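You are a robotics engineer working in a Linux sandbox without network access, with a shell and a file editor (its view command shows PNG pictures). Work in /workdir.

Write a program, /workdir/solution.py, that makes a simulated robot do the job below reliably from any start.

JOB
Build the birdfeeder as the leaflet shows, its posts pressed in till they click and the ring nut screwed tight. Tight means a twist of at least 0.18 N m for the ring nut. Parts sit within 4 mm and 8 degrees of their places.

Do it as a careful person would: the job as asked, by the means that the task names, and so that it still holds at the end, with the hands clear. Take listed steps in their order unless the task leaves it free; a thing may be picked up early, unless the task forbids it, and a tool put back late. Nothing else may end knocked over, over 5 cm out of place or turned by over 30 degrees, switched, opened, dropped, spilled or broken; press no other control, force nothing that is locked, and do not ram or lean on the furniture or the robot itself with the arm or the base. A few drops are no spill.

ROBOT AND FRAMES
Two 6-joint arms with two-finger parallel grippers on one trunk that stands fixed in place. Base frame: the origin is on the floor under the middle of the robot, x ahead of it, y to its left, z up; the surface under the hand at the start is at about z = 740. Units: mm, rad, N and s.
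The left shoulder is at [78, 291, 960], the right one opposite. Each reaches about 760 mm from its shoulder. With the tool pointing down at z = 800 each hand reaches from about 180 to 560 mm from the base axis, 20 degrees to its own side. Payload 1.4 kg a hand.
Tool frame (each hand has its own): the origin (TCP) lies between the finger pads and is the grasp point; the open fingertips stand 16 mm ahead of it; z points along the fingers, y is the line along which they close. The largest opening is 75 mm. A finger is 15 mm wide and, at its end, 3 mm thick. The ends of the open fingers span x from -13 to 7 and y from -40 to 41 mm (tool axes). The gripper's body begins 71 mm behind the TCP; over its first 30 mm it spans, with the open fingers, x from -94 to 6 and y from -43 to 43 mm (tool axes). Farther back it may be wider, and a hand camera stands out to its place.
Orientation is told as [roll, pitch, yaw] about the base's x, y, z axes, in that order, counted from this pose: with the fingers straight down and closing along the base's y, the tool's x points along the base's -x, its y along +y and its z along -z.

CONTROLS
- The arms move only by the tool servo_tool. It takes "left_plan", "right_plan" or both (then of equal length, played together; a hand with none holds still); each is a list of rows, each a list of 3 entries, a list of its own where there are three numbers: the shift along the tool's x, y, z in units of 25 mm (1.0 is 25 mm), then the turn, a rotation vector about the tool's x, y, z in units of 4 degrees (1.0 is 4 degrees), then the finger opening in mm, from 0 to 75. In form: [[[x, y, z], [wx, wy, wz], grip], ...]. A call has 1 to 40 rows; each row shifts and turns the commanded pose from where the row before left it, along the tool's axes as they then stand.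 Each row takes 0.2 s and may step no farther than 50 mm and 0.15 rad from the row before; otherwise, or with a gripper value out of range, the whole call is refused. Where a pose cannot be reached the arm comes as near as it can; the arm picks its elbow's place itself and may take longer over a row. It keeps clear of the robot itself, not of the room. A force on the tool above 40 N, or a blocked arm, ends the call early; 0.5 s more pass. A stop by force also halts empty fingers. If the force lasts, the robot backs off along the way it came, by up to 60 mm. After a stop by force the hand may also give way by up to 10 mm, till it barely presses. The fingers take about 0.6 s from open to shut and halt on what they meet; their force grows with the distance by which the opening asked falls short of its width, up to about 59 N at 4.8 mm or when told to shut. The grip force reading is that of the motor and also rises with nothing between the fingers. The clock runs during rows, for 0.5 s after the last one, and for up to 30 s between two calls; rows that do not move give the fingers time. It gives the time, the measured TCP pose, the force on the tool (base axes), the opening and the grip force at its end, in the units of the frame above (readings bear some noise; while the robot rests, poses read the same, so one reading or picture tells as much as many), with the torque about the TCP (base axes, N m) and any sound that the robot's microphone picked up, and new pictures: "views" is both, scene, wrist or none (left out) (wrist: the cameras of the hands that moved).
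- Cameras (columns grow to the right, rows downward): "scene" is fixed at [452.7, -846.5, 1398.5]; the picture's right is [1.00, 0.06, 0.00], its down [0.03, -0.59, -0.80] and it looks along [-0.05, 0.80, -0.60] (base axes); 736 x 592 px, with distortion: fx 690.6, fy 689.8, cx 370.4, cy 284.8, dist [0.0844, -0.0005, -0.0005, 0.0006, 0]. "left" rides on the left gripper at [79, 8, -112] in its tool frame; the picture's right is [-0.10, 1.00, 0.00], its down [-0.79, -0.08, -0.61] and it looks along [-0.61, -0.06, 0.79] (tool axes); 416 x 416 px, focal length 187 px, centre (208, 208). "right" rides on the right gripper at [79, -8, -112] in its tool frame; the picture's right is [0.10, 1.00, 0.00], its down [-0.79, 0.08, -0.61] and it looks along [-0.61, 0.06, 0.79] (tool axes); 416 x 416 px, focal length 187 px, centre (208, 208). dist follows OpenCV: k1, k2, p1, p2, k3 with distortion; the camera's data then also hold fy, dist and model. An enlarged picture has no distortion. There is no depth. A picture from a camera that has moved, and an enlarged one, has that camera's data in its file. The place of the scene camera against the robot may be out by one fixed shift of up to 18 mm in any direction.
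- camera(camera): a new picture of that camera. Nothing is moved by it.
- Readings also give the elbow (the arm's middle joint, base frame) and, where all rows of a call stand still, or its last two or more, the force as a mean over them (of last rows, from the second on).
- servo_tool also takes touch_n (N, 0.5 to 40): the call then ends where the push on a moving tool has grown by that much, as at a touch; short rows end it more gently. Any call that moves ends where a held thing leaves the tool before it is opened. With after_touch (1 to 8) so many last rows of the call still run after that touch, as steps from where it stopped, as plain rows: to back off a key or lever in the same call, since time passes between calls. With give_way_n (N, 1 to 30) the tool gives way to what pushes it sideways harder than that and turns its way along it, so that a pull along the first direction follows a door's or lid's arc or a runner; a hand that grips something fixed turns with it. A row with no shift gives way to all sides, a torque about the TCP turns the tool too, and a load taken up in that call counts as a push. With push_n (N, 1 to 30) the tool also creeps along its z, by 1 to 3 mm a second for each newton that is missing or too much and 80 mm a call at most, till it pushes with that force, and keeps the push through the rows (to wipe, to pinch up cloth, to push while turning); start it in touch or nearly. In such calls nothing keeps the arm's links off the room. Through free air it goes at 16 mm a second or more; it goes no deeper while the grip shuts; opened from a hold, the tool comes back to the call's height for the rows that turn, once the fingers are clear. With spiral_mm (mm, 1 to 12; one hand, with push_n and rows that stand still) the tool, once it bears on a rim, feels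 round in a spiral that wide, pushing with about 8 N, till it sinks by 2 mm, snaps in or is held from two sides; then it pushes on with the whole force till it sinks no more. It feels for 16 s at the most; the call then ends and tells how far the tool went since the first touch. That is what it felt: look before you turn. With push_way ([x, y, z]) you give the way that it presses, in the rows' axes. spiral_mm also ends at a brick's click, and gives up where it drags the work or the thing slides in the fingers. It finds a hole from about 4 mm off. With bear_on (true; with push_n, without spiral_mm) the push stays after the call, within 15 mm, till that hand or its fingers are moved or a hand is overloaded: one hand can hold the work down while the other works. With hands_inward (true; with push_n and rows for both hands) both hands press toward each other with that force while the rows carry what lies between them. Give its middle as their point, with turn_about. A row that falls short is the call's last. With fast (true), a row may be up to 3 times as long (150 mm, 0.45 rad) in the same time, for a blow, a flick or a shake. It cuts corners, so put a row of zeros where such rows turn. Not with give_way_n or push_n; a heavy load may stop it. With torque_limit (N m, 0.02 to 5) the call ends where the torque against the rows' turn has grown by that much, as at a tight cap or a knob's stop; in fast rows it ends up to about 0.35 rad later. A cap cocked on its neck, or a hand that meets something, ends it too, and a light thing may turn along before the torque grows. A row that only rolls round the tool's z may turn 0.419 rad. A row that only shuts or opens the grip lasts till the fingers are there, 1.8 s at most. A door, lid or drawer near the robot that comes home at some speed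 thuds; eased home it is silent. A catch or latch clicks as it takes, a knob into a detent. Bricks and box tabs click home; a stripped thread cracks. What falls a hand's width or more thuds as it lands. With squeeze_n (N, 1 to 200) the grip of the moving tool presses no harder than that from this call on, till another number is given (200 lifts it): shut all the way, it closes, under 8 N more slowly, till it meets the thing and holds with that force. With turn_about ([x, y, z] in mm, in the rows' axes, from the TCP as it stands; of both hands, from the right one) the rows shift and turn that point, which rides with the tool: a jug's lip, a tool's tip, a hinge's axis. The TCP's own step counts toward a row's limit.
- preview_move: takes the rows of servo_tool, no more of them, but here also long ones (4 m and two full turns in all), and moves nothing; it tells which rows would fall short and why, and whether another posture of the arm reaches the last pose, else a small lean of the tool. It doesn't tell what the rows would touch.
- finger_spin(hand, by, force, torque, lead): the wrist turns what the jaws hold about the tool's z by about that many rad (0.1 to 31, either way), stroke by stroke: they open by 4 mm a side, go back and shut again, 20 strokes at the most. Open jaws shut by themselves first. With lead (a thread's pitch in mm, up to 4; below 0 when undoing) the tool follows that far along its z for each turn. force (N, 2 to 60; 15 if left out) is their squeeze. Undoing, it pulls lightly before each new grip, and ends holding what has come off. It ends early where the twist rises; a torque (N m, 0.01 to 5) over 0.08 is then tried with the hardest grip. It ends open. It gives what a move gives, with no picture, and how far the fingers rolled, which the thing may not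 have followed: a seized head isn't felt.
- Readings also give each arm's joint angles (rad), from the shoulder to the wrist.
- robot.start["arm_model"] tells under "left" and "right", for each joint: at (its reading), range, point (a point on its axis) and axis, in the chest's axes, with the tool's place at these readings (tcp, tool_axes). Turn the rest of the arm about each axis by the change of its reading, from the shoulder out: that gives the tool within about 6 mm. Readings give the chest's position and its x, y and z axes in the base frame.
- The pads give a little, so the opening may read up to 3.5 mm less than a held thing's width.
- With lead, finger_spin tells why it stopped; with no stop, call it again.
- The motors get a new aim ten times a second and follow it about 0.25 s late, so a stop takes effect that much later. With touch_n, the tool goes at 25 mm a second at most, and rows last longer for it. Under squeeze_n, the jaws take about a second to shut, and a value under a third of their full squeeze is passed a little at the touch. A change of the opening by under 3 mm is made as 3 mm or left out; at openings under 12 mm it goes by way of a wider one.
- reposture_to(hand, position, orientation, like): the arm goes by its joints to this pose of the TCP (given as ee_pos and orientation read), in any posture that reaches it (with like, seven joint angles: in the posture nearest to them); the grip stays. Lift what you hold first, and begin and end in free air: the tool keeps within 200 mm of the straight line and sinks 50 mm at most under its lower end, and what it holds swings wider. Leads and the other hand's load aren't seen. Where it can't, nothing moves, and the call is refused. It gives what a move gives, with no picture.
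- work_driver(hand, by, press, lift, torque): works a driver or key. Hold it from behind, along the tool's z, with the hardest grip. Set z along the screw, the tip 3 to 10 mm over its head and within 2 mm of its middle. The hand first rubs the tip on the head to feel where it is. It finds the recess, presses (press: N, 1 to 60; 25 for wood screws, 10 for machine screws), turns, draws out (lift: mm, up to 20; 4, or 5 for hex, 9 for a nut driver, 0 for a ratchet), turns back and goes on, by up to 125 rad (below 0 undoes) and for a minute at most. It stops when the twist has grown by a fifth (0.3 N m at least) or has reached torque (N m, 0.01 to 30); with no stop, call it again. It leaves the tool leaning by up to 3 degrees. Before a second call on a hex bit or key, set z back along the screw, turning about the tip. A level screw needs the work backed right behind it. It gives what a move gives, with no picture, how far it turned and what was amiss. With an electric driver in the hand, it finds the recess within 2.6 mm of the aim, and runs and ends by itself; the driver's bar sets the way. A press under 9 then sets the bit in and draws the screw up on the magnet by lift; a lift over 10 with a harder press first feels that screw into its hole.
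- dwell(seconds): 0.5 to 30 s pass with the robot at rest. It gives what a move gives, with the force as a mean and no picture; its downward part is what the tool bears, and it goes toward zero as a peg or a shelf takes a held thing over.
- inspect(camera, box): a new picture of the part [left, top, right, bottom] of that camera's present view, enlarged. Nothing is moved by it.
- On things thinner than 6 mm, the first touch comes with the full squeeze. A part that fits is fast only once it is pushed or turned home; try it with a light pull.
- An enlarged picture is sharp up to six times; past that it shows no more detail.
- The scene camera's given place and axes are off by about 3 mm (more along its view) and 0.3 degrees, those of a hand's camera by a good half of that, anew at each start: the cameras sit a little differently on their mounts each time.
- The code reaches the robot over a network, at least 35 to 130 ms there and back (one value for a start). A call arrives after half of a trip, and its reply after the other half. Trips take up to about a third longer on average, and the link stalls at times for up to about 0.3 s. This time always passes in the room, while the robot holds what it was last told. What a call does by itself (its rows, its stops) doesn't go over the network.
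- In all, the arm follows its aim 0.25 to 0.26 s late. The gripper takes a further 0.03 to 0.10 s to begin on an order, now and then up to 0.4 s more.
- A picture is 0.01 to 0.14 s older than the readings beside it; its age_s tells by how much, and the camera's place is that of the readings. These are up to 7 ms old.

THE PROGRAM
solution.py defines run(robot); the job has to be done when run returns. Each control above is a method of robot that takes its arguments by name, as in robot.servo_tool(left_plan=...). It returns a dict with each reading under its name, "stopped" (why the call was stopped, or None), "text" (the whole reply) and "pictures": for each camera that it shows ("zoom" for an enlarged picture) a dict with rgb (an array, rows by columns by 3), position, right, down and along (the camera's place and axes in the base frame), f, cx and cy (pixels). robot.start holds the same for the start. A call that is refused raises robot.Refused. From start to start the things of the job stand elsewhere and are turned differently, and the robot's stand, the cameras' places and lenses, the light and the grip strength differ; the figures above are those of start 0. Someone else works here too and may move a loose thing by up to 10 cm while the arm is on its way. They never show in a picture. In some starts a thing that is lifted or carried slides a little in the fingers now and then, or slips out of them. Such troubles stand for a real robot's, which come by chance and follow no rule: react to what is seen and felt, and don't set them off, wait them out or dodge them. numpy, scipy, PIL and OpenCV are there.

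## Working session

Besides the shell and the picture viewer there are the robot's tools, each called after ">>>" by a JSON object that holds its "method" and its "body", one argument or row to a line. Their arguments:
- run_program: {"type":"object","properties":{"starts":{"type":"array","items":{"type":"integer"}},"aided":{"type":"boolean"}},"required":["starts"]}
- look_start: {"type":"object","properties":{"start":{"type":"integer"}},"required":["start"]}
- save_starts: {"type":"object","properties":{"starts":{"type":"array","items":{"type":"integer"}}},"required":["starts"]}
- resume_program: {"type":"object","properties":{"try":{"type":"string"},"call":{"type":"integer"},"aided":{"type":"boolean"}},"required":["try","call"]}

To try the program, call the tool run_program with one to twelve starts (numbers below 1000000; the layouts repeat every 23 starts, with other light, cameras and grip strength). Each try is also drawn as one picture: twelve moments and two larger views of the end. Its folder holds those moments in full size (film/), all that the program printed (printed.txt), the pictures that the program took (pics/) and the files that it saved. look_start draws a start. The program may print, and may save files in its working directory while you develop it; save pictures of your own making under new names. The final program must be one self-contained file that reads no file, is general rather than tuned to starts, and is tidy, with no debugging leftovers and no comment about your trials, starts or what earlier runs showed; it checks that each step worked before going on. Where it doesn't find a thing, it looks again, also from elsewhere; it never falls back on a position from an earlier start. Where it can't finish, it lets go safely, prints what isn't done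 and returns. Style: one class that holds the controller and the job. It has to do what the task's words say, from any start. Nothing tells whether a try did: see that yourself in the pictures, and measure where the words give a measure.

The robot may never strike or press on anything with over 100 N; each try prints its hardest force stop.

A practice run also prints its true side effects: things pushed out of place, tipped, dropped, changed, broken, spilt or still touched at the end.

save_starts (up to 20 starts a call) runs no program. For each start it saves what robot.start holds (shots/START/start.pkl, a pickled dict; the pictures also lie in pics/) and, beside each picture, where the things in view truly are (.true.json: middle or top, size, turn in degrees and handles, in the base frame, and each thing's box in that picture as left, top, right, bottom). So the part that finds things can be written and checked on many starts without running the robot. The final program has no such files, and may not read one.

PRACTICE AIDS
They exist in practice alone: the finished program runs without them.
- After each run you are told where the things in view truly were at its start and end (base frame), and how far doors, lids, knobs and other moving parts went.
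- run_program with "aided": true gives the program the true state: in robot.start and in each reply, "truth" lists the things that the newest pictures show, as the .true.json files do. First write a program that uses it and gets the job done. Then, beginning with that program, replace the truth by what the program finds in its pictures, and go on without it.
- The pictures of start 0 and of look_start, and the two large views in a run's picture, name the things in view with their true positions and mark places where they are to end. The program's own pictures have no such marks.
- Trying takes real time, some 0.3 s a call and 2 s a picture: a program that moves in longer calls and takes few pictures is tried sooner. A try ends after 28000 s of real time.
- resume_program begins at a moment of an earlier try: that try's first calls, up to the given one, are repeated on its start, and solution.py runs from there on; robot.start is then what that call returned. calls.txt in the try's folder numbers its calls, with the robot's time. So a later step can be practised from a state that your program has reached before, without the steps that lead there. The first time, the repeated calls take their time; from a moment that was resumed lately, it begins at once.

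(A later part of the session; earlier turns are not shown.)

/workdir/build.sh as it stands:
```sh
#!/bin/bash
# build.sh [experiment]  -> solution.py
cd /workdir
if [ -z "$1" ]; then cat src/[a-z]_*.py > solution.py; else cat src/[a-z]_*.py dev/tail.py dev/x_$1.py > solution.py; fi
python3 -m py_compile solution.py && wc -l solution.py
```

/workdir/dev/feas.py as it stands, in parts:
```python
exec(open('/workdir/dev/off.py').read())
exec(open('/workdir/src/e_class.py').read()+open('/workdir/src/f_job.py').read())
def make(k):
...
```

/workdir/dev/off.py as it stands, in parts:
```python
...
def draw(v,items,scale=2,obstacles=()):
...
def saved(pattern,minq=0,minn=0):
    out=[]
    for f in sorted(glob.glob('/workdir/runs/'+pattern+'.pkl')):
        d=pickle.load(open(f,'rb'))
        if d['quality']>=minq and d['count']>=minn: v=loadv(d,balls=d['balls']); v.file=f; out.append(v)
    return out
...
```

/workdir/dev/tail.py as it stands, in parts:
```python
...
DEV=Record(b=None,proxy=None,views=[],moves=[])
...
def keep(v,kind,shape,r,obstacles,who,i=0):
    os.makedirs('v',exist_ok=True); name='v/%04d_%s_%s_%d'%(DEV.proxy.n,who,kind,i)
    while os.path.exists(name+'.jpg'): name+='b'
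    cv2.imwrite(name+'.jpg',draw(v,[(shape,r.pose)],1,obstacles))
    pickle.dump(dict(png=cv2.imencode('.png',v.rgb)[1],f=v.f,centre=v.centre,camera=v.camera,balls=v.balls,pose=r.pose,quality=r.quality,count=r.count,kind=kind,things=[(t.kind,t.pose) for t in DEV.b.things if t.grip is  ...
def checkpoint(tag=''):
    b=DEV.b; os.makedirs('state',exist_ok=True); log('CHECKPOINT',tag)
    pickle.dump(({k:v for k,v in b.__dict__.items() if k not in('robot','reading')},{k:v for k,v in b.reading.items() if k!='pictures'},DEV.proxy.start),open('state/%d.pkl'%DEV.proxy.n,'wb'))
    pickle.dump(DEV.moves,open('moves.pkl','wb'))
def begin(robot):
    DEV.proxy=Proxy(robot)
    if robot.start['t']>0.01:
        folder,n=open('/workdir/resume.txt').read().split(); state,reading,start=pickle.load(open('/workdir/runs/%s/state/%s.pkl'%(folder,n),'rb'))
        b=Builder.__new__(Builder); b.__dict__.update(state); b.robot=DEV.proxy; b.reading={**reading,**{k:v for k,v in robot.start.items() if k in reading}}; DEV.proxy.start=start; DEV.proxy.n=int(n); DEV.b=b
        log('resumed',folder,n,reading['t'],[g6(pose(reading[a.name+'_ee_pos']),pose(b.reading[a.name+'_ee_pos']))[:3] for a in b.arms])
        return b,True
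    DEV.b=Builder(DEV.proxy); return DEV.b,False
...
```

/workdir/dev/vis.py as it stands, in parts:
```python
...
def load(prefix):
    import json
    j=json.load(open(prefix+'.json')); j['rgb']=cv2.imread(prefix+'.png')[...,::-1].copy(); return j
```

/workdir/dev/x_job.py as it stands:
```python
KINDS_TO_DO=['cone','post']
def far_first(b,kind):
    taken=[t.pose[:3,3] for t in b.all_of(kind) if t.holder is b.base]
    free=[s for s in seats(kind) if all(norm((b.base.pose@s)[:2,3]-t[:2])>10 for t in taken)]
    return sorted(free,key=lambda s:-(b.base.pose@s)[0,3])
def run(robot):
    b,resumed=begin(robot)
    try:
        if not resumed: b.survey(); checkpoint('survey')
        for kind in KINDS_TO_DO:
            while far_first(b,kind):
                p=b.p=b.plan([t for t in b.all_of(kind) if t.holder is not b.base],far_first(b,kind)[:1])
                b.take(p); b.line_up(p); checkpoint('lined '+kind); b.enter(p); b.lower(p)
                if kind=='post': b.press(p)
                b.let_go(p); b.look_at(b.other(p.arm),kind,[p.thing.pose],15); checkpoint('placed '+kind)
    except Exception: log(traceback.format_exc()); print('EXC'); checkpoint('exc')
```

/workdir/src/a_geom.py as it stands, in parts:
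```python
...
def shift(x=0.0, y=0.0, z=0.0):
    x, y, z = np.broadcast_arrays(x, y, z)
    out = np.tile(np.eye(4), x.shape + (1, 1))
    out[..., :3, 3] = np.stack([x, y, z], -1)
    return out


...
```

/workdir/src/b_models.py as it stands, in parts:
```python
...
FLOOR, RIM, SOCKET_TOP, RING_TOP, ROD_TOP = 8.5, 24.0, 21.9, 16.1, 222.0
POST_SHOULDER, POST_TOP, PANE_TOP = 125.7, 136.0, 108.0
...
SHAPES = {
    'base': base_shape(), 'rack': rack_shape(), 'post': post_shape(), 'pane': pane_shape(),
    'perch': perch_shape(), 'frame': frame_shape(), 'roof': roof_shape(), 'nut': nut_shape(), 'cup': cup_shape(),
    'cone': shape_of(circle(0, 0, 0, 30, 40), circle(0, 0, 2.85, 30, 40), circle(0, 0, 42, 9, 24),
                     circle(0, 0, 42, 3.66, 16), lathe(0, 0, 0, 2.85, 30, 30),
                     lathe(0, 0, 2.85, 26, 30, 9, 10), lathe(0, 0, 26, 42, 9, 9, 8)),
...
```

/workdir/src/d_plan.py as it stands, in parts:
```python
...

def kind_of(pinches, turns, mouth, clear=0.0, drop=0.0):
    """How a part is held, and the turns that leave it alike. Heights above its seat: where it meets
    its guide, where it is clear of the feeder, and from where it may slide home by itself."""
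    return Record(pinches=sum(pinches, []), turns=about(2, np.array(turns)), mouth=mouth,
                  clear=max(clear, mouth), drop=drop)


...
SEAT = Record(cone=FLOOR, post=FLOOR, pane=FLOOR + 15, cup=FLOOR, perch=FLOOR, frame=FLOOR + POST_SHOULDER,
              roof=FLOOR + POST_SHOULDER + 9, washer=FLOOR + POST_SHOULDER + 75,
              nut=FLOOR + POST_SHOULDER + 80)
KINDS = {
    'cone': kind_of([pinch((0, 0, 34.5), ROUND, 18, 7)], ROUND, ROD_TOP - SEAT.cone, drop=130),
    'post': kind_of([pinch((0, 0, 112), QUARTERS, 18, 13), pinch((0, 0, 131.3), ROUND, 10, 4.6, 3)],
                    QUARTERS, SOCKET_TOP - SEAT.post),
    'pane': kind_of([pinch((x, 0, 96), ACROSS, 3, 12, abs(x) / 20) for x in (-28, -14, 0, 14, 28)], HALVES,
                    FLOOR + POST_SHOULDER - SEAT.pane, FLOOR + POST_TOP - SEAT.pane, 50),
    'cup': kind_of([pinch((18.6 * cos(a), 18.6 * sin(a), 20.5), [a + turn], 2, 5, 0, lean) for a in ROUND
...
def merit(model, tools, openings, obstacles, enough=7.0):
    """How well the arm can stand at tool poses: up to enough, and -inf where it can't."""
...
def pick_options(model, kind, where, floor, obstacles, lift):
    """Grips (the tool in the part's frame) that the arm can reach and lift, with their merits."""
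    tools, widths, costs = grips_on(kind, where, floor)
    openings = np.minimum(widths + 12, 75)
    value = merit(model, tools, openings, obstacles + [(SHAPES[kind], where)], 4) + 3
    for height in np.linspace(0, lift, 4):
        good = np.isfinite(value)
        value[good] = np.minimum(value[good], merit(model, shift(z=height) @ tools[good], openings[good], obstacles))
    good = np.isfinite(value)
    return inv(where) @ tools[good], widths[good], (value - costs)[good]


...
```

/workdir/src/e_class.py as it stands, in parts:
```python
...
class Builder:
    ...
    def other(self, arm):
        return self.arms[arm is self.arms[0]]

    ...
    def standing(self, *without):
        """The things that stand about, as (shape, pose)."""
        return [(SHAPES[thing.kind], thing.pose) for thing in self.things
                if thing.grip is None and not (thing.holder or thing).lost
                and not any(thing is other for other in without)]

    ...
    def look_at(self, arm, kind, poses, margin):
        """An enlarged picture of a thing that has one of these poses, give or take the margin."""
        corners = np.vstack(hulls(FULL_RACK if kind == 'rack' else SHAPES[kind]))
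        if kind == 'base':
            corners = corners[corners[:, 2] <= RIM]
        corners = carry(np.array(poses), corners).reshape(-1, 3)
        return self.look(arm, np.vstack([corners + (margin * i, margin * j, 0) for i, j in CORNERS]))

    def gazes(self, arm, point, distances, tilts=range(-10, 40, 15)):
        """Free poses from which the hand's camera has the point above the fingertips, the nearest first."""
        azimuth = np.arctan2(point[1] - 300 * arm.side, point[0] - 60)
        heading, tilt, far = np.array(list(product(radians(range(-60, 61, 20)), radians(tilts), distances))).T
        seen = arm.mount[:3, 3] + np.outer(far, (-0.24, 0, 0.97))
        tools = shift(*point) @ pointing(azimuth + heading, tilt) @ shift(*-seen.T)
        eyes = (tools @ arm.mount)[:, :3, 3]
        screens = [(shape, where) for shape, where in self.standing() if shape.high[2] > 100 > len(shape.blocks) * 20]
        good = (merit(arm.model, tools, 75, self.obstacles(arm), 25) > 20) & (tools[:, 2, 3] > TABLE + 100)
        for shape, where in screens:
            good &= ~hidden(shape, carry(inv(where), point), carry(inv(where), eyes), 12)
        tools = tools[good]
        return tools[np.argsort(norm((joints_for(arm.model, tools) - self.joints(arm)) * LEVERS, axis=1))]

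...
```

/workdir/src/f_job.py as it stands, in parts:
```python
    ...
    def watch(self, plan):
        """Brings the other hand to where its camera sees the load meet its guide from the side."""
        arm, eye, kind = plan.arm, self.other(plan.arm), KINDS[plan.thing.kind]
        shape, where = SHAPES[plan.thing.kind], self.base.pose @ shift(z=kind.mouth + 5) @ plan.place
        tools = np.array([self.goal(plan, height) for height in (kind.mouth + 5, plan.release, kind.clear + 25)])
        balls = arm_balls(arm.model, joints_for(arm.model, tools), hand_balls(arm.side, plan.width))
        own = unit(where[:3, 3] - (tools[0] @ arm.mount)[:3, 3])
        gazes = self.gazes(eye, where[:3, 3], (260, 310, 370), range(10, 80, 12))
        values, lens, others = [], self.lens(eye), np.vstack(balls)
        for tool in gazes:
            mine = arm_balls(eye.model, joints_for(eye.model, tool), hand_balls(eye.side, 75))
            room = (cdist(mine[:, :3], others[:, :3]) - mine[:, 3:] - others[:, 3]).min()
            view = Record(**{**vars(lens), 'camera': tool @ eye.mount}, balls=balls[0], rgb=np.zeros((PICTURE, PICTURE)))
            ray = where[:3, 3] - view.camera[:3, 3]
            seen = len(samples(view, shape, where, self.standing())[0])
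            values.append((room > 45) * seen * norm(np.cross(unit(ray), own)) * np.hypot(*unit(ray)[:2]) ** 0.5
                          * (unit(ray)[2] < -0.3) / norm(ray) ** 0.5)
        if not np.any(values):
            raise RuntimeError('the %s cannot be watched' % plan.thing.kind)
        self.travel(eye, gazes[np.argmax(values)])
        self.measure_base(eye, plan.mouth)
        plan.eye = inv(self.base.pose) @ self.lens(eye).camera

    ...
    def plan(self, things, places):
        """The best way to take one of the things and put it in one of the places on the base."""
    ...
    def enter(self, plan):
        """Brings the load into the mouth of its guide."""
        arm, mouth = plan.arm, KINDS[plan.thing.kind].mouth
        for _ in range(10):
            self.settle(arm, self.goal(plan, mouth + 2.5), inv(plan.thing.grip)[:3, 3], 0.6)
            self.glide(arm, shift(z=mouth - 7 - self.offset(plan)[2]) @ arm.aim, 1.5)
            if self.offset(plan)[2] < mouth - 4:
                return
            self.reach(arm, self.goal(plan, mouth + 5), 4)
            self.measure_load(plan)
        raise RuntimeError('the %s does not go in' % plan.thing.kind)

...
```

View /workdir/pics/leaf.png

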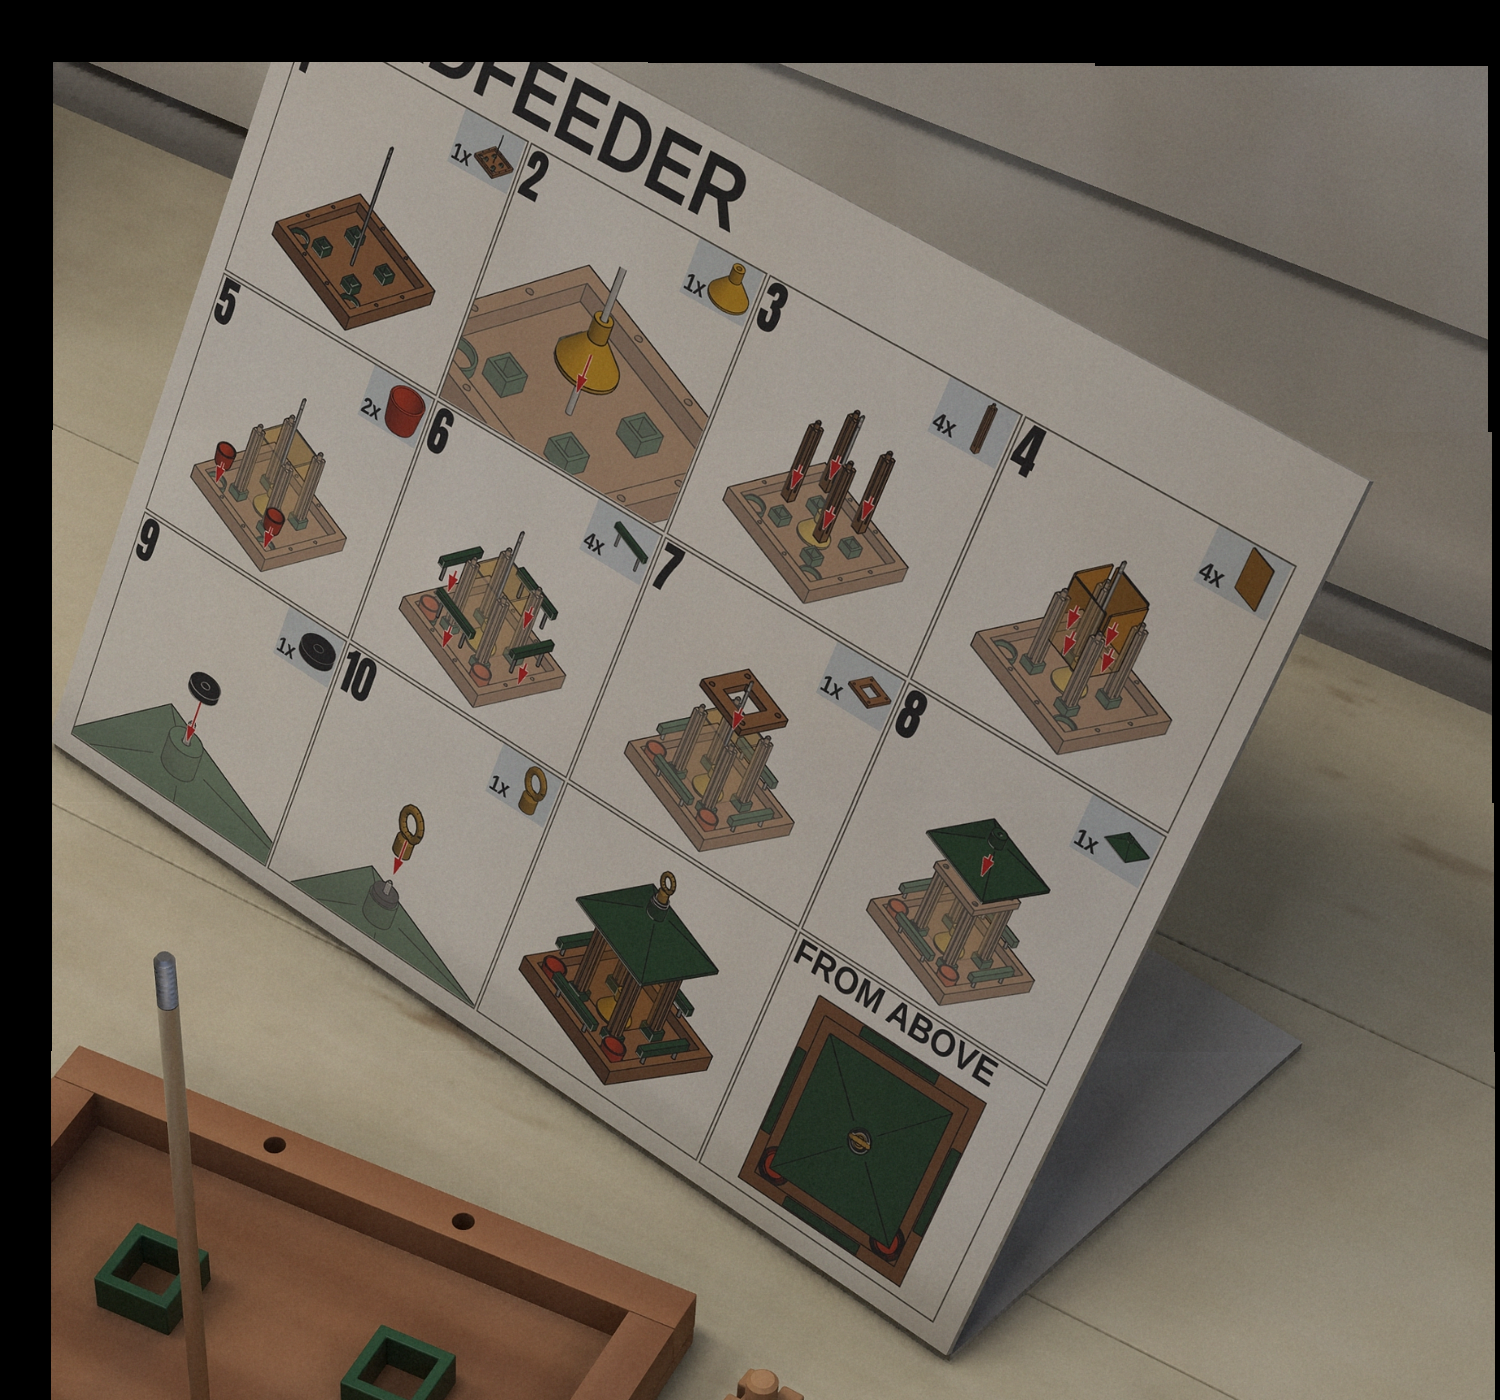

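```bash
cd /workdir && sed -n '/CHECKPOINT survey/,$p' runs/020_start0/log.txt | cut -c1-170 | head -150
```

```text
[116 182s 169w] CHECKPOINT survey
[116 182s 169w] plan  
[116 182s 170w]   plan left v4.7 [315.81 356.54] 134/-25/0 -> [0. 0.] -150/-25/0 rel 54.94117647058823 grip [-2.94  2.94 44.51]
[116 182s 170w] take 
[119 192s 175w]   fit measure cone q0.99 78 [ 1.2   0.47  1.04 -0.33 -0.49 -0.01]
[127 201s 183w]   held 16.8 [-0.06  0.    0.15  0.   -0.    0.  ]
[127 201s 183w] line_up 
[129 212s 194w] watch 
[131 216s 199w]   fit fit_feeder other q0.95 442 [-5.99  0.97  0.05 -0.01 -0.07  1.34]
[131 216s 199w]   eye [-135.03 -323.75  332.15] 66/57/0
[132 216s 200w]   fit fit_feeder other q0.99 419 [ 8.39 -3.14  0.58  0.17 -0.28 -1.23]
[132 216s 200w] measure_load 
[134 216s 202w]   fit fit_feeder other q0.99 295 [ 0.1   0.09  0.05 -0.04  0.01  0.04]
[134 216s 202w]   fit fit_feeder other q0.91 51 [ 0.02 -0.46 -0.73 -0.01 -0.02 -0.  ]
[134 216s 202w]   fit measure_load cone q0.90 116 [-2.28 -0.26 -1.68  0.27 -0.61  0.13]
[134 216s 202w]   seen True [ -0.35  -3.9  232.22] rot [-0.74  1.26 -0.08] F [0.1, 0.1, 0.9] lag [0.12 0.59 1.22] w 16.8
[135 218s 203w]     glide<reach [ -0.05  -3.05 222.14] rot [-0.27  0.63 -0.08] F [0.6, 0.3, 0.8] lag [ 2.59 -0.34 -0.67] w 16.8
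[135 218s 203w] measure_load 
[137 218s 204w]   fit fit_feeder other q0.99 289 [-0.28 -0.22 -0.32 -0.04  0.01  0.03]
[137 218s 205w]   fit fit_feeder other q0.98 47 [ 0.12 -0.04  0.   -0.01 -0.02 -0.  ]
[137 218s 205w]   fit measure_load cone q0.79 103 [-0.03 -0.07  0.    0.12 -0.02  0.06]
[137 218s 205w]   seen True [  0.92  -1.07 222.77] rot [-0.21  0.68 -0.13] F [0.6, 0.3, 0.8] lag [ 0.82  0.68 -1.  ] w 16.8
[137 218s 205w]   offset [  0.92  -1.07 222.77]
[137 218s 205w] CHECKPOINT lined cone
[137 218s 205w] enter 
[138 220s 206w]     creep<settle [ -0.34  -1.88 214.56] rot [ 0.23  0.18 -0.11] F [1.3, -0.5, 0.5] lag [2.46 0.55 0.4 ] w 16.8
[139 221s 207w]     creep<settle [ -0.94  -0.07 214.92] rot [ 0.29 -0.25 -0.  ] F [-1.2, 1.2, -0.9] lag [ 2.7  -0.12  1.5 ] w 16.8
[140 222s 208w]     creep<settle [  0.47   2.06 217.99] rot [-0.13 -0.54  0.14] F [-4.0, 3.6, -1.9] lag [ 1.03  0.29 -0.42] w 16.8
[141 223s 210w]     creep<settle [ -0.25  -0.1  216.02] rot [-0.06 -0.05  0.11] F [1.8, -2.2, 1.0] lag [ 1.16  0.   -0.43] w 16.8
[142 225s 212w]     glide<enter [ -0.85  -0.82 206.28] rot [0.12 0.06 0.1 ] F [2.5, -1.7, 1.0] lag [ 1.86 -0.4  -0.25] w 16.8
[142 225s 212w]   -> None
[142 225s 212w] lower 
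[143 232s 218w]     glide<reach [-1.04 -1.83 54.93] rot [-0.13 -0.19  0.09] F [-0.5, -0.2, 1.7] lag [ 1.94 -1.19 -2.92] w 16.8
[143 232s 218w]   -> None
[143 232s 218w] let_go 
[146 238s 222w]     glide<reach [ -0.29  -1.57 234.14] rot [-0.16  0.02 -0.04] F [-1.9, 2.4, -1.8] lag [ 1.54 -0.45 -0.61] w 24.6
[146 238s 222w]   -> None
[147 238s 223w] CHECKPOINT placed cone
[147 238s 223w] plan  
[147 238s 223w]   plan left v12.4 [523.06 -92.83] 0/54/0 -> [-45.  45.] -90/54/0 rel 0.0 grip [ -3.81   0.   113.91]
[147 238s 223w] take 
[150 249s 230w]   fit measure post q0.80 115 [ 4.68 -3.67  0.25 -0.13 -0.92 -1.78]
[157 257s 238w]   held 17.2 [-0.27  0.   -0.7  -0.    0.    0.  ]
[157 257s 238w] line_up 
[158 262s 245w] watch 
[160 267s 252w]   fit fit_feeder other q0.92 522 [-7.47  1.74 -0.44 -0.02  0.28  0.69]
[160 267s 252w]   eye [-213.09 -109.9   100.4 ] 26/57/0
[161 267s 253w]   fit fit_feeder other q0.93 377 [ 7.28 -0.94 -0.05 -0.13  0.02 -0.55]
[161 267s 253w] measure_load 
[163 267s 255w]   fit fit_feeder other q0.95 341 [-0.05  0.08  0.18 -0.    0.   -0.04]
[163 267s 255w]   fit fit_feeder other q0.97 261 [-0.14  0.01  0.12  0.03 -0.01  0.03]
[163 267s 255w]   fit measure_load post q0.91 254 [-0.83  0.95  1.05 -0.81  0.95  0.09]
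[163 267s 255w]   seen True [ 0.22  3.13 32.98] rot [ 1.27 -0.93  0.87] F [-1.0, -0.9, 0.0] lag [-1.89 -1.8   1.21] w 17.2
[164 270s 257w]     glide<reach [-2.62 -2.05 21.21] rot [0.55 0.27 0.39] F [-3.9, -1.1, -0.3] lag [ 1.59 -1.56  0.14] w 17.2
[164 270s 257w] measure_load 
[166 270s 258w]   fit fit_feeder other q0.97 386 [ 0.09 -0.    0.02 -0.04  0.03  0.07]
[166 270s 258w]   fit fit_feeder other q0.98 236 [ 0.09  0.01 -0.04  0.01 -0.02 -0.03]
[166 270s 258w]   fit measure_load post q0.92 258 [ 0.15 -0.08 -0.02  0.09  0.02  0.01]
[166 270s 258w]   seen True [-2.48 -0.82 20.68] rot [0.55 0.23 0.24] F [-3.9, -1.1, -0.3] lag [ 0.33 -1.48  0.6 ] w 17.2
[166 270s 258w]   offset [-2.48 -0.82 20.68]
[166 270s 258w] CHECKPOINT lined post
[166 270s 258w] enter 
[167 272s 260w]     creep<settle [-1.07 -1.9  16.05] rot [ 0.13  0.09 -0.11] F [-2.9, -0.4, 0.2] lag [ 2.09 -2.3   0.39] w 17.2
[168 273s 262w]     creep<settle [-0.01  0.08 15.55] rot [ 0.21 -0.07 -0.27] F [-4.7, -1.2, -0.6] lag [ 2.13 -1.92  0.68] w 17.2
[169 275s 265w]     glide<enter [ 1.65 -0.28 13.17] rot [-0.68  0.1  -0.07] F [-0.7, 2.9, 9.5] lag [ 2.13 -1.92 -5.96] w 17.0
[170 276s 267w]     glide<reach [ 0.64 -1.91 17.41] rot [-0.34  0.17 -0.1 ] F [1.2, 0.1, -2.7] lag [ 1.58 -0.01  0.98] w 17.0
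[170 276s 267w] measure_load 
[172 276s 268w]   fit fit_feeder other q0.96 366 [-0.39 -1.83  0.42  0.02 -0.07 -0.32]
[172 276s 268w]   fit fit_feeder other q0.98 226 [ 0.07 -0.12 -0.01 -0.01  0.01 -0.01]
[172 276s 268w]   fit measure_load post q0.91 255 [-0.14 -0.16 -0.26  0.1   0.05 -0.07]
[172 276s 268w]   seen True [-1.59  0.14 16.39] rot [-0.35  0.25  0.22] F [1.2, 0.1, -2.7] lag [-0.29 -0.07  1.8 ] w 17.0
[173 278s 270w]     creep<settle [-0.25 -1.97 18.47] rot [-0.09 -0.16  0.02] F [4.1, 1.1, 0.0] lag [ 1.98 -0.51 -0.7 ] w 17.0
[174 279s 272w]     creep<settle [-1.05  0.45 17.35] rot [ 0.15 -0.26  0.05] F [-2.7, 0.0, -0.4] lag [ 2.02 -1.27 -2.12] w 17.0
[175 280s 273w]     creep<settle [-0.8   0.41 14.53] rot [ 0.12  0.13 -0.05] F [-0.8, 1.2, 0.8] lag [ 1.36 -1.82 -0.85] w 17.0
[176 282s 274w]     creep<settle [-0.7   0.48 14.66] rot [ 0.06  0.09 -0.01] F [-1.9, -0.1, 0.7] lag [ 0.73 -2.37  0.36] w 17.0
[177 283s 276w]     creep<settle [ 0.21  0.67 15.66] rot [ 0.13  0.03 -0.08] F [3.0, 0.9, 0.0] lag [-0.01 -1.91  0.56] w 17.0
[178 285s 279w]     glide<enter [ 0.48 -1.65  8.21] rot [0.13 0.44 0.04] F [0.1, 0.7, 2.1] lag [ 1.59 -1.61 -1.3 ] w 17.0
[178 285s 279w]   -> None
[178 285s 279w] lower 
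[179 286s 281w]     glide<reach [ 0.16 -2.24  0.85] rot [-0.15  0.4   0.14] F [2.7, 2.3, 4.1] lag [ 1.44 -0.16 -3.86] w 17.0
[179 286s 281w]   -> None
[179 286s 281w] press 
[180 287s 283w]     creep<press [-0.41 -2.2   0.06] rot [-0.5   0.49  0.16] F [1.2, 1.7, 6.9] lag [ 0.16  1.86 -8.23] w 17.0
[181 288s 285w]     creep<press [-1.02 -2.62 -0.93] rot [-0.34  0.51  0.34] F [2.5, 2.3, 11.0] lag [  0.26   5.42 -12.78] w 17.0
[182 288s 287w]    reply {'heard': 'snap'} []
[182 290s 287w]     creep<press [-1.65 -2.9  -2.52] rot [-0.22  0.46  0.44] F [2.3, 2.4, 15.0] lag [ -0.43   8.73 -16.4 ] w 17.0
[183 291s 289w]     creep<press [-1.87 -2.63 -3.47] rot [-0.17  0.53  0.35] F [1.2, 2.7, 16.5] lag [ -2.63  12.24 -20.44] w 17.0
[184 292s 292w]     creep<press [-1.37 -3.07 -3.88] rot [-0.16  0.5   0.23] F [-0.9, 1.5, 19.4] lag [ -2.95  16.25 -24.84] w 17.0
[185 293s 294w]     creep<press [-1.29 -3.51 -4.68] rot [-0.1   0.93  0.19] F [-5.1, 1.3, 22.3] lag [ -4.23  20.   -28.84] w 17.2
[186 295s 297w]     creep<press [-1.7  -3.87 -5.35] rot [-0.09  0.87  0.29] F [-3.4, 2.4, 24.8] lag [ -2.32  22.96 -32.78] w 17.2
[187 296s 299w]     creep<press [-1.77 -4.62 -7.52] rot [-0.01  1.11  0.25] F [-4.7, 1.8, 26.6] lag [ -1.41  26.51 -35.2 ] w 17.0
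[188 297s 302w]     creep<press [ -2.41  -6.68 -10.19] rot [0.07 1.41 0.24] F [-4.0, 0.8, 28.4] lag [  1.88  29.28 -36.98] w 17.0
[189 300s 308w]     glide<press [ 2.77 -1.69 -0.1 ] rot [-1.05  0.3   0.08] F [2.6, 2.3, 1.5] lag [ 1.04  0.74 -2.76] w 17.2
[189 300s 308w]   -> False
[189 300s 308w] let_go 
[192 303s 311w]     glide<reach [ 0.37 -1.67 31.55] rot [-0.43  0.36  0.18] F [0.4, 0.3, -1.4] lag [ 0.98 -0.44  1.86] w 25.3
[192 303s 311w]   -> None
[193 303s 312w] CHECKPOINT placed post
[193 303s 312w] plan  
[193 303s 312w]   plan right v13.1 [ 522.82 -162.83] 0/35/0 -> [45. 45.] 89/34/0 rel 0.0 grip [ -2.46   0.   116.12]
[193 303s 312w] take 
[196 312s 318w]   fit measure post q0.82 125 [ 5.06 -2.91  0.56 -0.11 -0.76 -1.47]
[203 321s 327w]   held 17.2 [-1.21  0.   -1.13  0.   -0.   -0.  ]
[203 321s 327w] line_up 
[204 324s 332w] watch 
[206 329s 338w]   fit fit_feeder other q0.87 671 [-0.91 -0.68 -0.77 -0.01  0.09 -0.2 ]
[206 329s 338w]   eye [-91.06 253.32 174.69] -69/45/0
[207 329s 339w]   fit fit_feeder other q0.95 515 [-6.54  3.72  0.79  0.23 -0.13  1.26]
[207 329s 339w] measure_load 
[209 329s 340w]   fit fit_feeder other q0.96 374 [ 0.02 -0.02  0.17  0.    0.01 -0.  ]
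[209 329s 341w]   fit fit_feeder other q0.95 320 [ 0.2  -0.24 -0.12 -0.04 -0.08 -0.01]
[209 329s 341w]   fit measure_load post q0.84 222 [ 1.2  -0.04 -0.84 -0.32  0.63 -0.05]
[209 329s 341w]   seen True [ 6.42  9.17 34.99] rot [-0.84 -0.01 -1.17] F [-1.7, -1.8, 0.0] lag [-1.99  1.22 -1.6 ] w 17.2
[210 331s 343w]     glide<reach [ 2.1   0.63 19.46] rot [-0.45  0.09 -0.45] F [7.1, 4.5, 0.4] lag [-0.8   1.16  1.92] w 17.2
[210 331s 343w] measure_load 
[212 331s 345w]   fit fit_feeder other q0.95 370 [ 0.26  0.41  0.94  0.07 -0.06 -0.01]
[212 331s 345w]   fit fit_feeder other q0.93 299 [ 0.16  0.08  0.11 -0.   -0.03  0.01]
[212 331s 345w]   fit measure_load post q0.87 242 [ 0.05 -0.08 -0.07  0.25 -0.05  0.35]
[212 331s 345w]   seen True [ 3.21 -0.16 18.25] rot [-0.6   0.16 -0.84] F [7.1, 4.5, 0.4] lag [-0.18  1.56  2.22] w 17.2
[212 331s 345w]   offset [ 3.21 -0.16 18.25]
[212 331s 345w] CHECKPOINT lined post
[212 331s 345w] enter 
[213 333s 347w]     creep<settle [-0.51  0.2  18.28] rot [ 0.04 -0.02  0.07] F [5.6, 1.4, 0.5] lag [-0.33  1.17 -0.14] w 17.2
[214 334s 348w]     creep<settle [-0.06 -0.32 15.77] rot [-0.07  0.03  0.1 ] F [-3.7, -2.6, -1.2] lag [-0.09  0.97 -0.02] w 17.2
[215 336s 351w]     glide<enter [0.46 0.74 6.8 ] rot [ 0.04 -0.11  0.11] F [0.6, 0.6, 1.1] lag [-0.89  1.57 -0.39] w 17.2
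[215 336s 351w]   -> None
[215 336s 351w] lower 
[216 338s 353w]     glide<reach [ 0.06  0.41 -0.6 ] rot [ 0.09 -0.21  0.05] F [3.5, 0.6, 6.7] lag [-0.    0.27 -2.38] w 17.2
[216 338s 353w]   -> None
[216 338s 353w] press 
[217 339s 355w]     creep<press [ 0.35 -0.18 -1.29] rot [ 0.21 -0.12 -0.11] F [-5.8, -3.4, 5.7] lag [-3.6  -3.6  -7.25] w 17.2
[218 340s 357w]     creep<press [ 1.39 -0.46 -2.32] rot [-0.07  0.13 -0.12] F [-4.2, -2.1, 8.1] lag [ -8.44  -8.25 -11.89] w 17.2
[219 341s 359w]     creep<press [ 1.52 -1.1  -3.41] rot [-0.07 -0.01 -0.11] F [2.7, -0.2, 15.2] lag [-10.3  -11.79 -15.67] w 17.2
[220 341s 362w]    reply {'heard': 'snap'} []
[220 342s 362w]     creep<press [ 2.98 -2.36 -5.24] rot [-0.45  0.48 -0.18] F [-2.6, -2.6, 14.8] lag [-14.07 -15.4  -18.8 ] w 17.2
[221 344s 364w]     creep<press [ 2.98 -2.17 -6.13] rot [-0.34  0.38 -0.19] F [1.3, -0.8, 20.0] lag [-15.23 -17.39 -22.12] w 17.2
[222 345s 366w]     creep<press [ 4.82 -3.88 -7.95] rot [-0.67  0.67 -0.05] F [-0.7, -0.5, 21.2] lag [-16.17 -19.09 -24.66] w 17.2
[223 346s 369w]     creep<press [ 4.63 -4.26 -9.25] rot [-0.66  0.82 -0.18] F [-1.5, -2.8, 24.8] lag [-16.4  -20.83 -27.31] w 17.2
[224 347s 372w]     creep<press [  4.94  -5.25 -11.35] rot [-0.71  1.01 -0.28] F [0.7, -1.7, 27.0] lag [-15.77 -22.09 -29.13] w 17.2
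[225 349s 374w]     creep<press [  5.55  -6.31 -14.15] rot [-0.91  1.49 -0.25] F [-0.1, -2.8, 27.1] lag [-15.21 -23.19 -30.22] w 17.2
[226 352s 381w]     glide<press [-1.83  0.22 -1.4 ] rot [ 0.39  0.2  -0.05] F [-7.5, -6.0, -1.7] lag [-0.6  -1.03 -1.58] w 17.2
[226 352s 381w]   -> False
[226 352s 381w] let_go 
[229 355s 385w]     glide<reach [-0.57  0.62 31.99] rot [ 0.23  0.3  -0.1 ] F [-2.4, -1.7, -1.5] lag [-1.2  -0.13  1.42] w 25.3
[229 355s 385w]   -> None
[230 355s 385w] CHECKPOINT placed post
[230 355s 385w] plan  
[230 355s 386w]   plan right v13.1 [ 522.57 -232.83] 0/35/0 -> [ 45. -45.] 0/35/0 rel 0.0 grip [ -2.46   0.   116.12]
[230 355s 386w] take 
[233 364s 392w]   fit measure post q0.82 120 [ 3.02 -3.7   0.27 -0.19  0.3  -1.25]
```

```bash
cd /workdir && python3 - <<'E'
import re
def sub(f,a,b):
    s=open(f).read(); assert a in s,(f,a); open(f,'w').write(s.replace(a,b,1))
sub('src/d_plan.py',"    value = merit(model, tools, openings, obstacles + [(SHAPES[kind], where)], 4) + 3\n",
"    value = merit(model, tools, openings, obstacles + [(SHAPES[kind], where)] * (kind != 'cup'), 4) + 3\n")
sub('src/e_class.py',"radians(range(-60, 61, 20))","radians(range(-80, 81, 20))")
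sub('src/f_job.py',"(260, 310, 370), range(10, 80, 12))","(260, 310, 370, 440), range(-10, 80, 12))")
sub('src/f_job.py',"(room > 45) * seen","np.clip(room / 25 - 1, 0, 1) * seen")
sub('dev/tail.py',"""        folder,n=open('/workdir/resume.txt').read().split(); state,reading,start=pickle.load(open('/workdir/runs/%s/state/%s.pkl'%(folder,n),'rb'))
""","""        def far(l):
            v=[float(x) for x in l.split()[1:]]; return abs(v[0]-robot.start['t'])+norm(np.r_[robot.start['left_ee_pos'],robot.start['right_ee_pos']]-v[1:])
        import glob
        _,folder,n=min(((far(l),f.split('/')[3],l.split()[0]) for f in sorted(glob.glob('/workdir/runs/*/state/index.txt'))[::-1] for l in open(f)),key=lambda x:x[0])
        state,reading,start=pickle.load(open('/workdir/runs/%s/state/%s.pkl'%(folder,n),'rb'))
""")
sub('dev/tail.py',"    pickle.dump(DEV.moves,open('moves.pkl','wb'))\n","""    pickle.dump(DEV.moves,open('moves.pkl','wb'))
    print(DEV.proxy.n,b.reading['t'],*b.reading['left_ee_pos'],*b.reading['right_ee_pos'],file=open('state/index.txt','a'))
""")
import glob,pickle,types
for d in glob.glob('runs/020*/state'):
    with open(d+'/index.txt','w') as o:
        for f in sorted(glob.glob(d+'/*.pkl')):
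            _,r,_=pickle.load(open(f,'rb')); print(f.split('/')[-1][:-4],r['t'],*r['left_ee_pos'],*r['right_ee_pos'],file=o)
E
cat runs/020_start0/state/index.txt | tail -3; export OMP_NUM_THREADS=1; (python3 dev/feas.py 0 1 2 3 4 5 > /tmp/f1.txt &  python3 dev/feas.py 6 7 8 9 10 11 > /tmp/f2.txt; wait); cat /tmp/f1.txt /tmp/f2.txt | cut -c1-330
```

```text
270 411.5 388.5 171.8 850.8 390.1 58.7 898.7
289 441.6 308.5 285.5 863.3 388.6 149.9 891.3
344 508.1 308.4 285.1 863.1 389.6 147.5 900.6
0 [435. 100.] -90 cone: l-24(6)^54 | post: r35(13) l65(12) r35(13) r35(13) | pane: l54(11)^12 l54(11)^12 r45(11)^12 r45(10)^25 | cup: l-12(13) r55(12) | perch: l24(13) l24(13) r45(11) r12(6) | frame: l-11(11) | roof: l24(13) | washer: l11(10) 4s
1 [513.  71.] -102 cone: l54(4)^82 | post: l65(8) r45(13) r65(12) r35(13) | pane: FAIL[[471.0, -183.0], [471.0, -307.0], [523.0, -183.0], [523.0, -307.0]] l65(8)^25 r45(8)^12 r45(5)^38 | cup: l-12(13) l55(12) | perch: r54(10) l24(13) r24(13) r12(4) | frame: l45(10) | roof: l35(13) | washer: l24(10) 3s
2 [464. 138.] 79 cone: l-24(5)^54 | post: l45(9) r45(13) r78(9) r35(13) | pane: r65(10)^12 l65(10)^12 l54(11)^12 r54(11)^12 | cup: l-12(13) l-12(13) | perch: r54(8) l24(13) l24(13) r25(5) | frame: l-11(10) | roof: l35(13) | washer: l24(10) 4s
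3 [440.   4.] 178 cone: l54(4)^82 | post: l78(9) r35(13) r11(14) r35(13) | pane: l54(11)^12 r45(11)^12 r35(10)^25 r45(11)^12 | cup: l55(12) r45(12) | perch: r35(11) r35(12) r24(13) r12(6) | frame: l45(9) | roof: l35(13) | washer: l24(10) 3s
4 [453. 140.] -83 cone: l-24(6)^54 | post: r54(12) l45(13) r35(13) r45(13) | pane: l54(11)^12 l54(11)^12 l65(10)^12 l54(11)^12 | cup: r-25(13) l-12(13) | perch: l24(13) r24(13) l24(13) r24(13) | frame: l-11(10) | roof: l35(13) | washer: l11(10) 4s
5 [430.  62.] 95 cone: l54(4)^82 | post: r35(13) r55(8) r35(13) r35(13) | pane: l54(11)^12 l54(11)^12 r45(8)^25 r35(9)^38 | cup: r45(12) l55(12) | perch: l24(13) r24(13) l45(11) r12(6) | frame: l45(10) | roof: l45(12) | washer: l24(10) 3s
6 [479. -10.] 91 cone: l55(4)^82 | post: r35(13) r54(8) r35(13) r35(13) | pane: l65(10)^12 r45(11)^12 r35(9)^25 r45(11)^12 | cup: r55(12) l55(12) | perch: r54(6) r24(13) r45(11) r0(6) | frame: l45(10) | roof: l35(13) | washer: r24(10) 3s
7 [350.  23.] -91 cone: l-24(6)^54 | post: r11(12) r11(14) r11(14) r35(13) | pane: l54(11)^12 l54(11)^12 r45(11)^12 r45(11)^12 | cup: l-12(13) r-12(13) | perch: l24(13) r24(13) r24(13) r45(11) | frame: l45(10) | roof: l24(13) | washer: l11(10) 4s
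8 [450.  31.] -98 cone: l54(4)^82 | post: l78(8) r35(13) r35(13) r35(13) | pane: l65(10)^12 l65(8)^25 r35(9)^25 r35(7)^25 | cup: l-12(13) r-25(13) | perch: r45(11) l24(13) r24(13) r24(13) | frame: l-11(11) | roof: l35(13) | washer: l24(10) 5s
9 [418. -60.] 175 cone: r-24(4)^54 | post: r11(13) r11(14) r11(14) r35(13) | pane: r35(10)^25 r35(10)^25 r35(10)^25 r24(10)^38 | cup: l55(12) l-12(13) | perch: r24(13) r24(13) r24(13) r45(11) | frame: r45(10) | roof: l35(13) | washer: r12(10) 4s
10 [364.  47.] -92 cone: l-24(5)^54 | post: l65(12) r11(14) r11(14) r35(13) | pane: l54(11)^12 l45(10)^25 r35(9)^38 r24(10)^38 | cup: l-25(13) l55(12) | perch: r24(13) r35(12) r24(13) r45(11) | frame: l45(10) | roof: l35(13) | washer: l11(10) 4s
11 [415.   9.] -89 cone: l54(4)^82 | post: r11(14) r24(11) r35(13) r11(14) | pane: l54(11)^12 l54(11)^12 r45(11)^12 r45(10)^12 | cup: r-12(13) l-12(13) | perch: l24(13) r24(13) r24(13) r24(13) | frame: l45(9) | roof: l35(13) | washer: r24(10) 4s
```

```bash
cd /workdir && python3 - <<'E'
def sub(f,a,b):
    s=open(f).read(); assert a in s,(f,a); open(f,'w').write(s.replace(a,b,1))
sub('src/d_plan.py',"def kind_of(pinches, turns, mouth, clear=0.0, drop=0.0):","def kind_of(pinches, turns, mouth, clear=0.0, drop=0.0, throat=4.0):")
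sub('src/d_plan.py',"clear=max(clear, mouth), drop=drop)","clear=max(clear, mouth), drop=drop, inside=mouth - throat)")
sub('src/d_plan.py',"FLOOR + POST_SHOULDER - SEAT.pane, FLOOR + POST_TOP - SEAT.pane, 50),","FLOOR + POST_TOP - SEAT.pane, drop=50, throat=14.5),")
sub('src/f_job.py',"        arm, mouth = plan.arm, KINDS[plan.thing.kind].mouth\n","        arm, mouth, inside = plan.arm, KINDS[plan.thing.kind].mouth, KINDS[plan.thing.kind].inside\n")
sub('src/f_job.py',"shift(z=mouth - 7 - self","shift(z=inside - 3 - self")
sub('src/f_job.py',"[2] < mouth - 4:","[2] < inside:")
sub('dev/x_job.py',"KINDS_TO_DO=['cone','post']","KINDS_TO_DO=['cone','post','pane','cup','perch','frame','roof','washer']")
sub('dev/x_job.py',"b.look_at(b.other(p.arm),kind,[p.thing.pose],15); ","keep(b.look_at(b.other(p.arm),kind,[p.thing.pose],15),kind,SHAPES[kind],Record(pose=p.thing.pose,quality=1,count=99),b.standing(p.thing),'placed'); ")
E
./build.sh job
```

```text
1554 solution.py
```

>>> {"method": "resume_program", "body": {
  "try": "020_start0",
  "call": 344
}}

```text
start 0: the program ran to its end; ended at 767 s after 136 calls; force stops 0; side effects: none; picture: runs/021_start0/film.png
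truly, at the start (base frame, mm): birdfeeder base middle [435.0, 100.0, 851.0], turned -90.0 degrees; seed cone middle [310.0, 356.0, 761.0], turned 91.0 degrees; amber pane middle [468.0, -137.0, 798.0], turned -91.0 degrees; bird perch middle [251.0, -178.0, 761.0], turned -146.0 degrees; amber pane middle [467.0, -261.0, 798.0], turned -91.0 degrees; bird perch middle [589.0, 35.0, 761.0], turned -104.0 degrees; amber pane middle [416.0, -137.0, 798.0], turned -91.0 degrees; bird perch middle [252.0, 0.0, 761.0], turned -43.0 degrees; amber pane middle [415.0, -261.0, 798.0], turned -91.0 degrees; bird perch middle [654.0, -365.0, 761.0], turned -112.0 degrees; jelly cup middle [609.0, 178.0, 753.0], turned 144.0 degrees; jelly cup middle [259.0, 202.0, 753.0], turned -123.0 degrees; top frame middle [291.0, 491.0, 746.0], turned -169.0 degrees; birdfeeder roof middle [606.0, 424.0, 773.0], turned -77.0 degrees; roof washer middle [252.0, 98.0, 742.0], turned 177.0 degrees; corner post middle [526.0, -95.0, 812.0], turned -91.0 degrees
truly, at the end (base frame, mm): birdfeeder base middle [437.0, 102.0, 851.0], turned -90.0 degrees; seed cone middle [437.0, 102.0, 769.0], turned 166.0 degrees; amber pane middle [468.0, -137.0, 798.0], turned -91.0 degrees; bird perch middle [251.0, -178.0, 761.0], turned -146.0 degrees; amber pane middle [467.0, -261.0, 798.0], turned -91.0 degrees; bird perch middle [589.0, 35.0, 761.0], turned -104.0 degrees; amber pane middle [416.0, -137.0, 798.0], turned -91.0 degrees; bird perch middle [252.0, 0.0, 761.0], turned -43.0 degrees; amber pane middle [415.0, -261.0, 798.0], turned -91.0 degrees; bird perch middle [654.0, -365.0, 761.0], turned -112.0 degrees; jelly cup middle [609.0, 178.0, 753.0], turned 144.0 degrees; jelly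 cup middle [259.0, 202.0, 753.0], turned -123.0 degrees; top frame middle [291.0, 491.0, 746.0], turned -169.0 degrees; birdfeeder roof middle [606.0, 424.0, 773.0], turned -77.0 degrees; roof washer middle [252.0, 98.0, 742.0], turned 177.0 degrees; corner post middle [482.0, 147.0, 816.0], turned 180.0 degrees
EXC
```

```bash
cd /workdir; cut -c1-170 runs/021_start0/log.txt | grep -v fit_feeder | head -70; tail -12 runs/021_start0/log.txt | cut -c1-170; ls runs/021_start0/v | head -30
```

```text
[344 508s 464w] resumed 020_start0 344 508.1 [array([ 0. , -0.2,  0. ]), array([0.1, 0.1, 0. ])]
[344 508s 464w] plan  
[344 508s 464w]   plan left v11.1 [ 413.91 -135.45] -90/54/0 -> [ 0. 45.] -89/54/0 rel 12.818181818181813 grip [ 3.81  0.   98.91]
[344 508s 464w] take 
[347 522s 473w]   fit measure pane q0.46 38 [ 3.1  -4.33  2.04  0.54  0.19  0.47]
[347 522s 473w] refind rack left
[347 522s 473w] scan left ['rack']
[348 522s 477w] search ['rack'] 
[350 535s 484w] scan right ['rack']
[352 538s 486w] scan right ['rack']
[354 540s 488w] scan right ['rack']
[356 544s 492w] scan right ['rack']
[358 547s 494w] scan right ['rack']
[360 550s 496w] scan right ['rack']
[362 553s 499w] scan right ['rack']
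[365 560s 503w] scan left ['rack']
[368 567s 507w] scan right ['rack']
[370 567s 509w]   identify rack no s0.34/0.35 q0.48 411 [ 519.6 -196.4  739.3    0.2    0.8   -0.3]
[372 575s 513w] scan right ['rack']
[375 584s 518w] scan left ['rack']
[378 589s 522w] scan right ['rack']
[380 593s 525w] scan right ['rack']
[382 596s 527w] scan right ['rack']
[384 598s 529w] scan right ['rack']
[387 606s 534w] scan left ['rack']
[389 610s 537w] scan left ['rack']
[391 612s 539w] scan left ['rack']
[393 615s 541w] scan left ['rack']
[395 618s 544w] scan left ['rack']
[397 621s 546w] scan left ['rack']
[399 623s 548w] scan left ['rack']
[401 626s 550w] scan left ['rack']
[403 628s 553w] scan left ['rack']
[405 631s 555w] scan left ['rack']
[407 634s 557w] scan left ['rack']
[409 637s 559w] scan left ['rack']
[412 642s 563w] scan right ['rack']
[414 642s 565w]   identify rack no s0.44/0.45 q0.40 389 [ 522.7 -198.3  740.2   -0.     0.6   -0.1]
[415 645s 566w] scan right ['rack']
[417 645s 568w]   identify rack no s0.48/0.43 q0.18 143 [ 518.1 -171.5  747.     0.6   -0.    17.1]
[418 645s 569w]   identify rack no s0.40/0.43 q0.19 147 [ 518.7 -174.1  746.6    1.1    0.9   15.1]
[419 649s 571w] scan right ['rack']
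[421 653s 576w] scan right ['rack']
[423 653s 578w]   identify rack no s0.45/0.46 q0.15 140 [ 521.4 -176.7  750.6    4.2   -0.5    9.6]
[424 657s 580w] scan right ['rack']
[426 660s 582w] scan right ['rack']
[428 664s 585w] scan right ['rack']
[430 668s 589w] scan right ['rack']
[432 671s 591w] scan right ['rack']
[435 678s 597w] scan left ['rack']
[438 686s 602w] scan right ['rack']
[441 693s 607w] scan right ['rack']
[443 693s 609w]   identify rack no s0.32/0.32 q0.23 154 [513.4 -41.  741.8   0.9  -2.   17.4]
[445 702s 615w] scan left ['rack']
[448 710s 621w] scan right ['rack']
[450 713s 623w] scan right ['rack']
[452 715s 626w] scan right ['rack']
[455 724s 632w] scan left ['rack']
[457 729s 636w] scan left ['rack']
[460 734s 640w] scan right ['rack']
[463 740s 644w] scan left ['rack']
[465 743s 647w] scan left ['rack']
[467 747s 650w] scan left ['rack']
[469 750s 653w] scan left ['rack']
[471 754s 657w] scan left ['rack']
[473 757s 660w] scan left ['rack']
[475 760s 662w] scan left ['rack']
[477 763s 665w] scan left ['rack']
[479 767s 668w] scan left ['rack']
[480 767s 668w] refind RAISED the rack cannot be found
           ~^^^^^^^^^^^^^
  File "solution.py", line 1356, in take
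    self.refind(thing.holder or thing, arm)
    ~~~~~~~~~~~^^^^^^^^^^^^^^^^^^^^^^^^^^^^
  File "solution.py", line 1500, in g
    try: r=f(self,*a,**k)
           ~^^^^^^^^^^^^^
  File "solution.py", line 1225, in refind
    raise RuntimeError('the %s cannot be found' % thing.kind)
RuntimeError: the rack cannot be found

[480 767s 668w] CHECKPOINT exc
0347_measure_pane_0.jpg
0347_measure_pane_0.pkl
0370_id_rack_0.jpg
0370_id_rack_0.pkl
0414_id_rack_0.jpg
0414_id_rack_0.pkl
0417_id_rack_0.jpg
0417_id_rack_0.pkl
0418_id_rack_0.jpg
0418_id_rack_0.pkl
0423_id_rack_0.jpg
0423_id_rack_0.pkl
0443_id_rack_0.jpg
0443_id_rack_0.pkl
```

```bash
cd /workdir && cat > /tmp/a.py <<'E'
exec(open('/workdir/dev/off.py').read())
v=saved('021_start0/v/0347*')[0]
cv2.imwrite('pics/a.png',np.hstack([cv2.resize(v.rgb[...,::-1],None,fx=2,fy=2,interpolation=cv2.INTER_CUBIC),draw(v,[(SHAPES['pane'],v.pose)],2)]))
E
python3 /tmp/a.py
```

```text
(no output)
```

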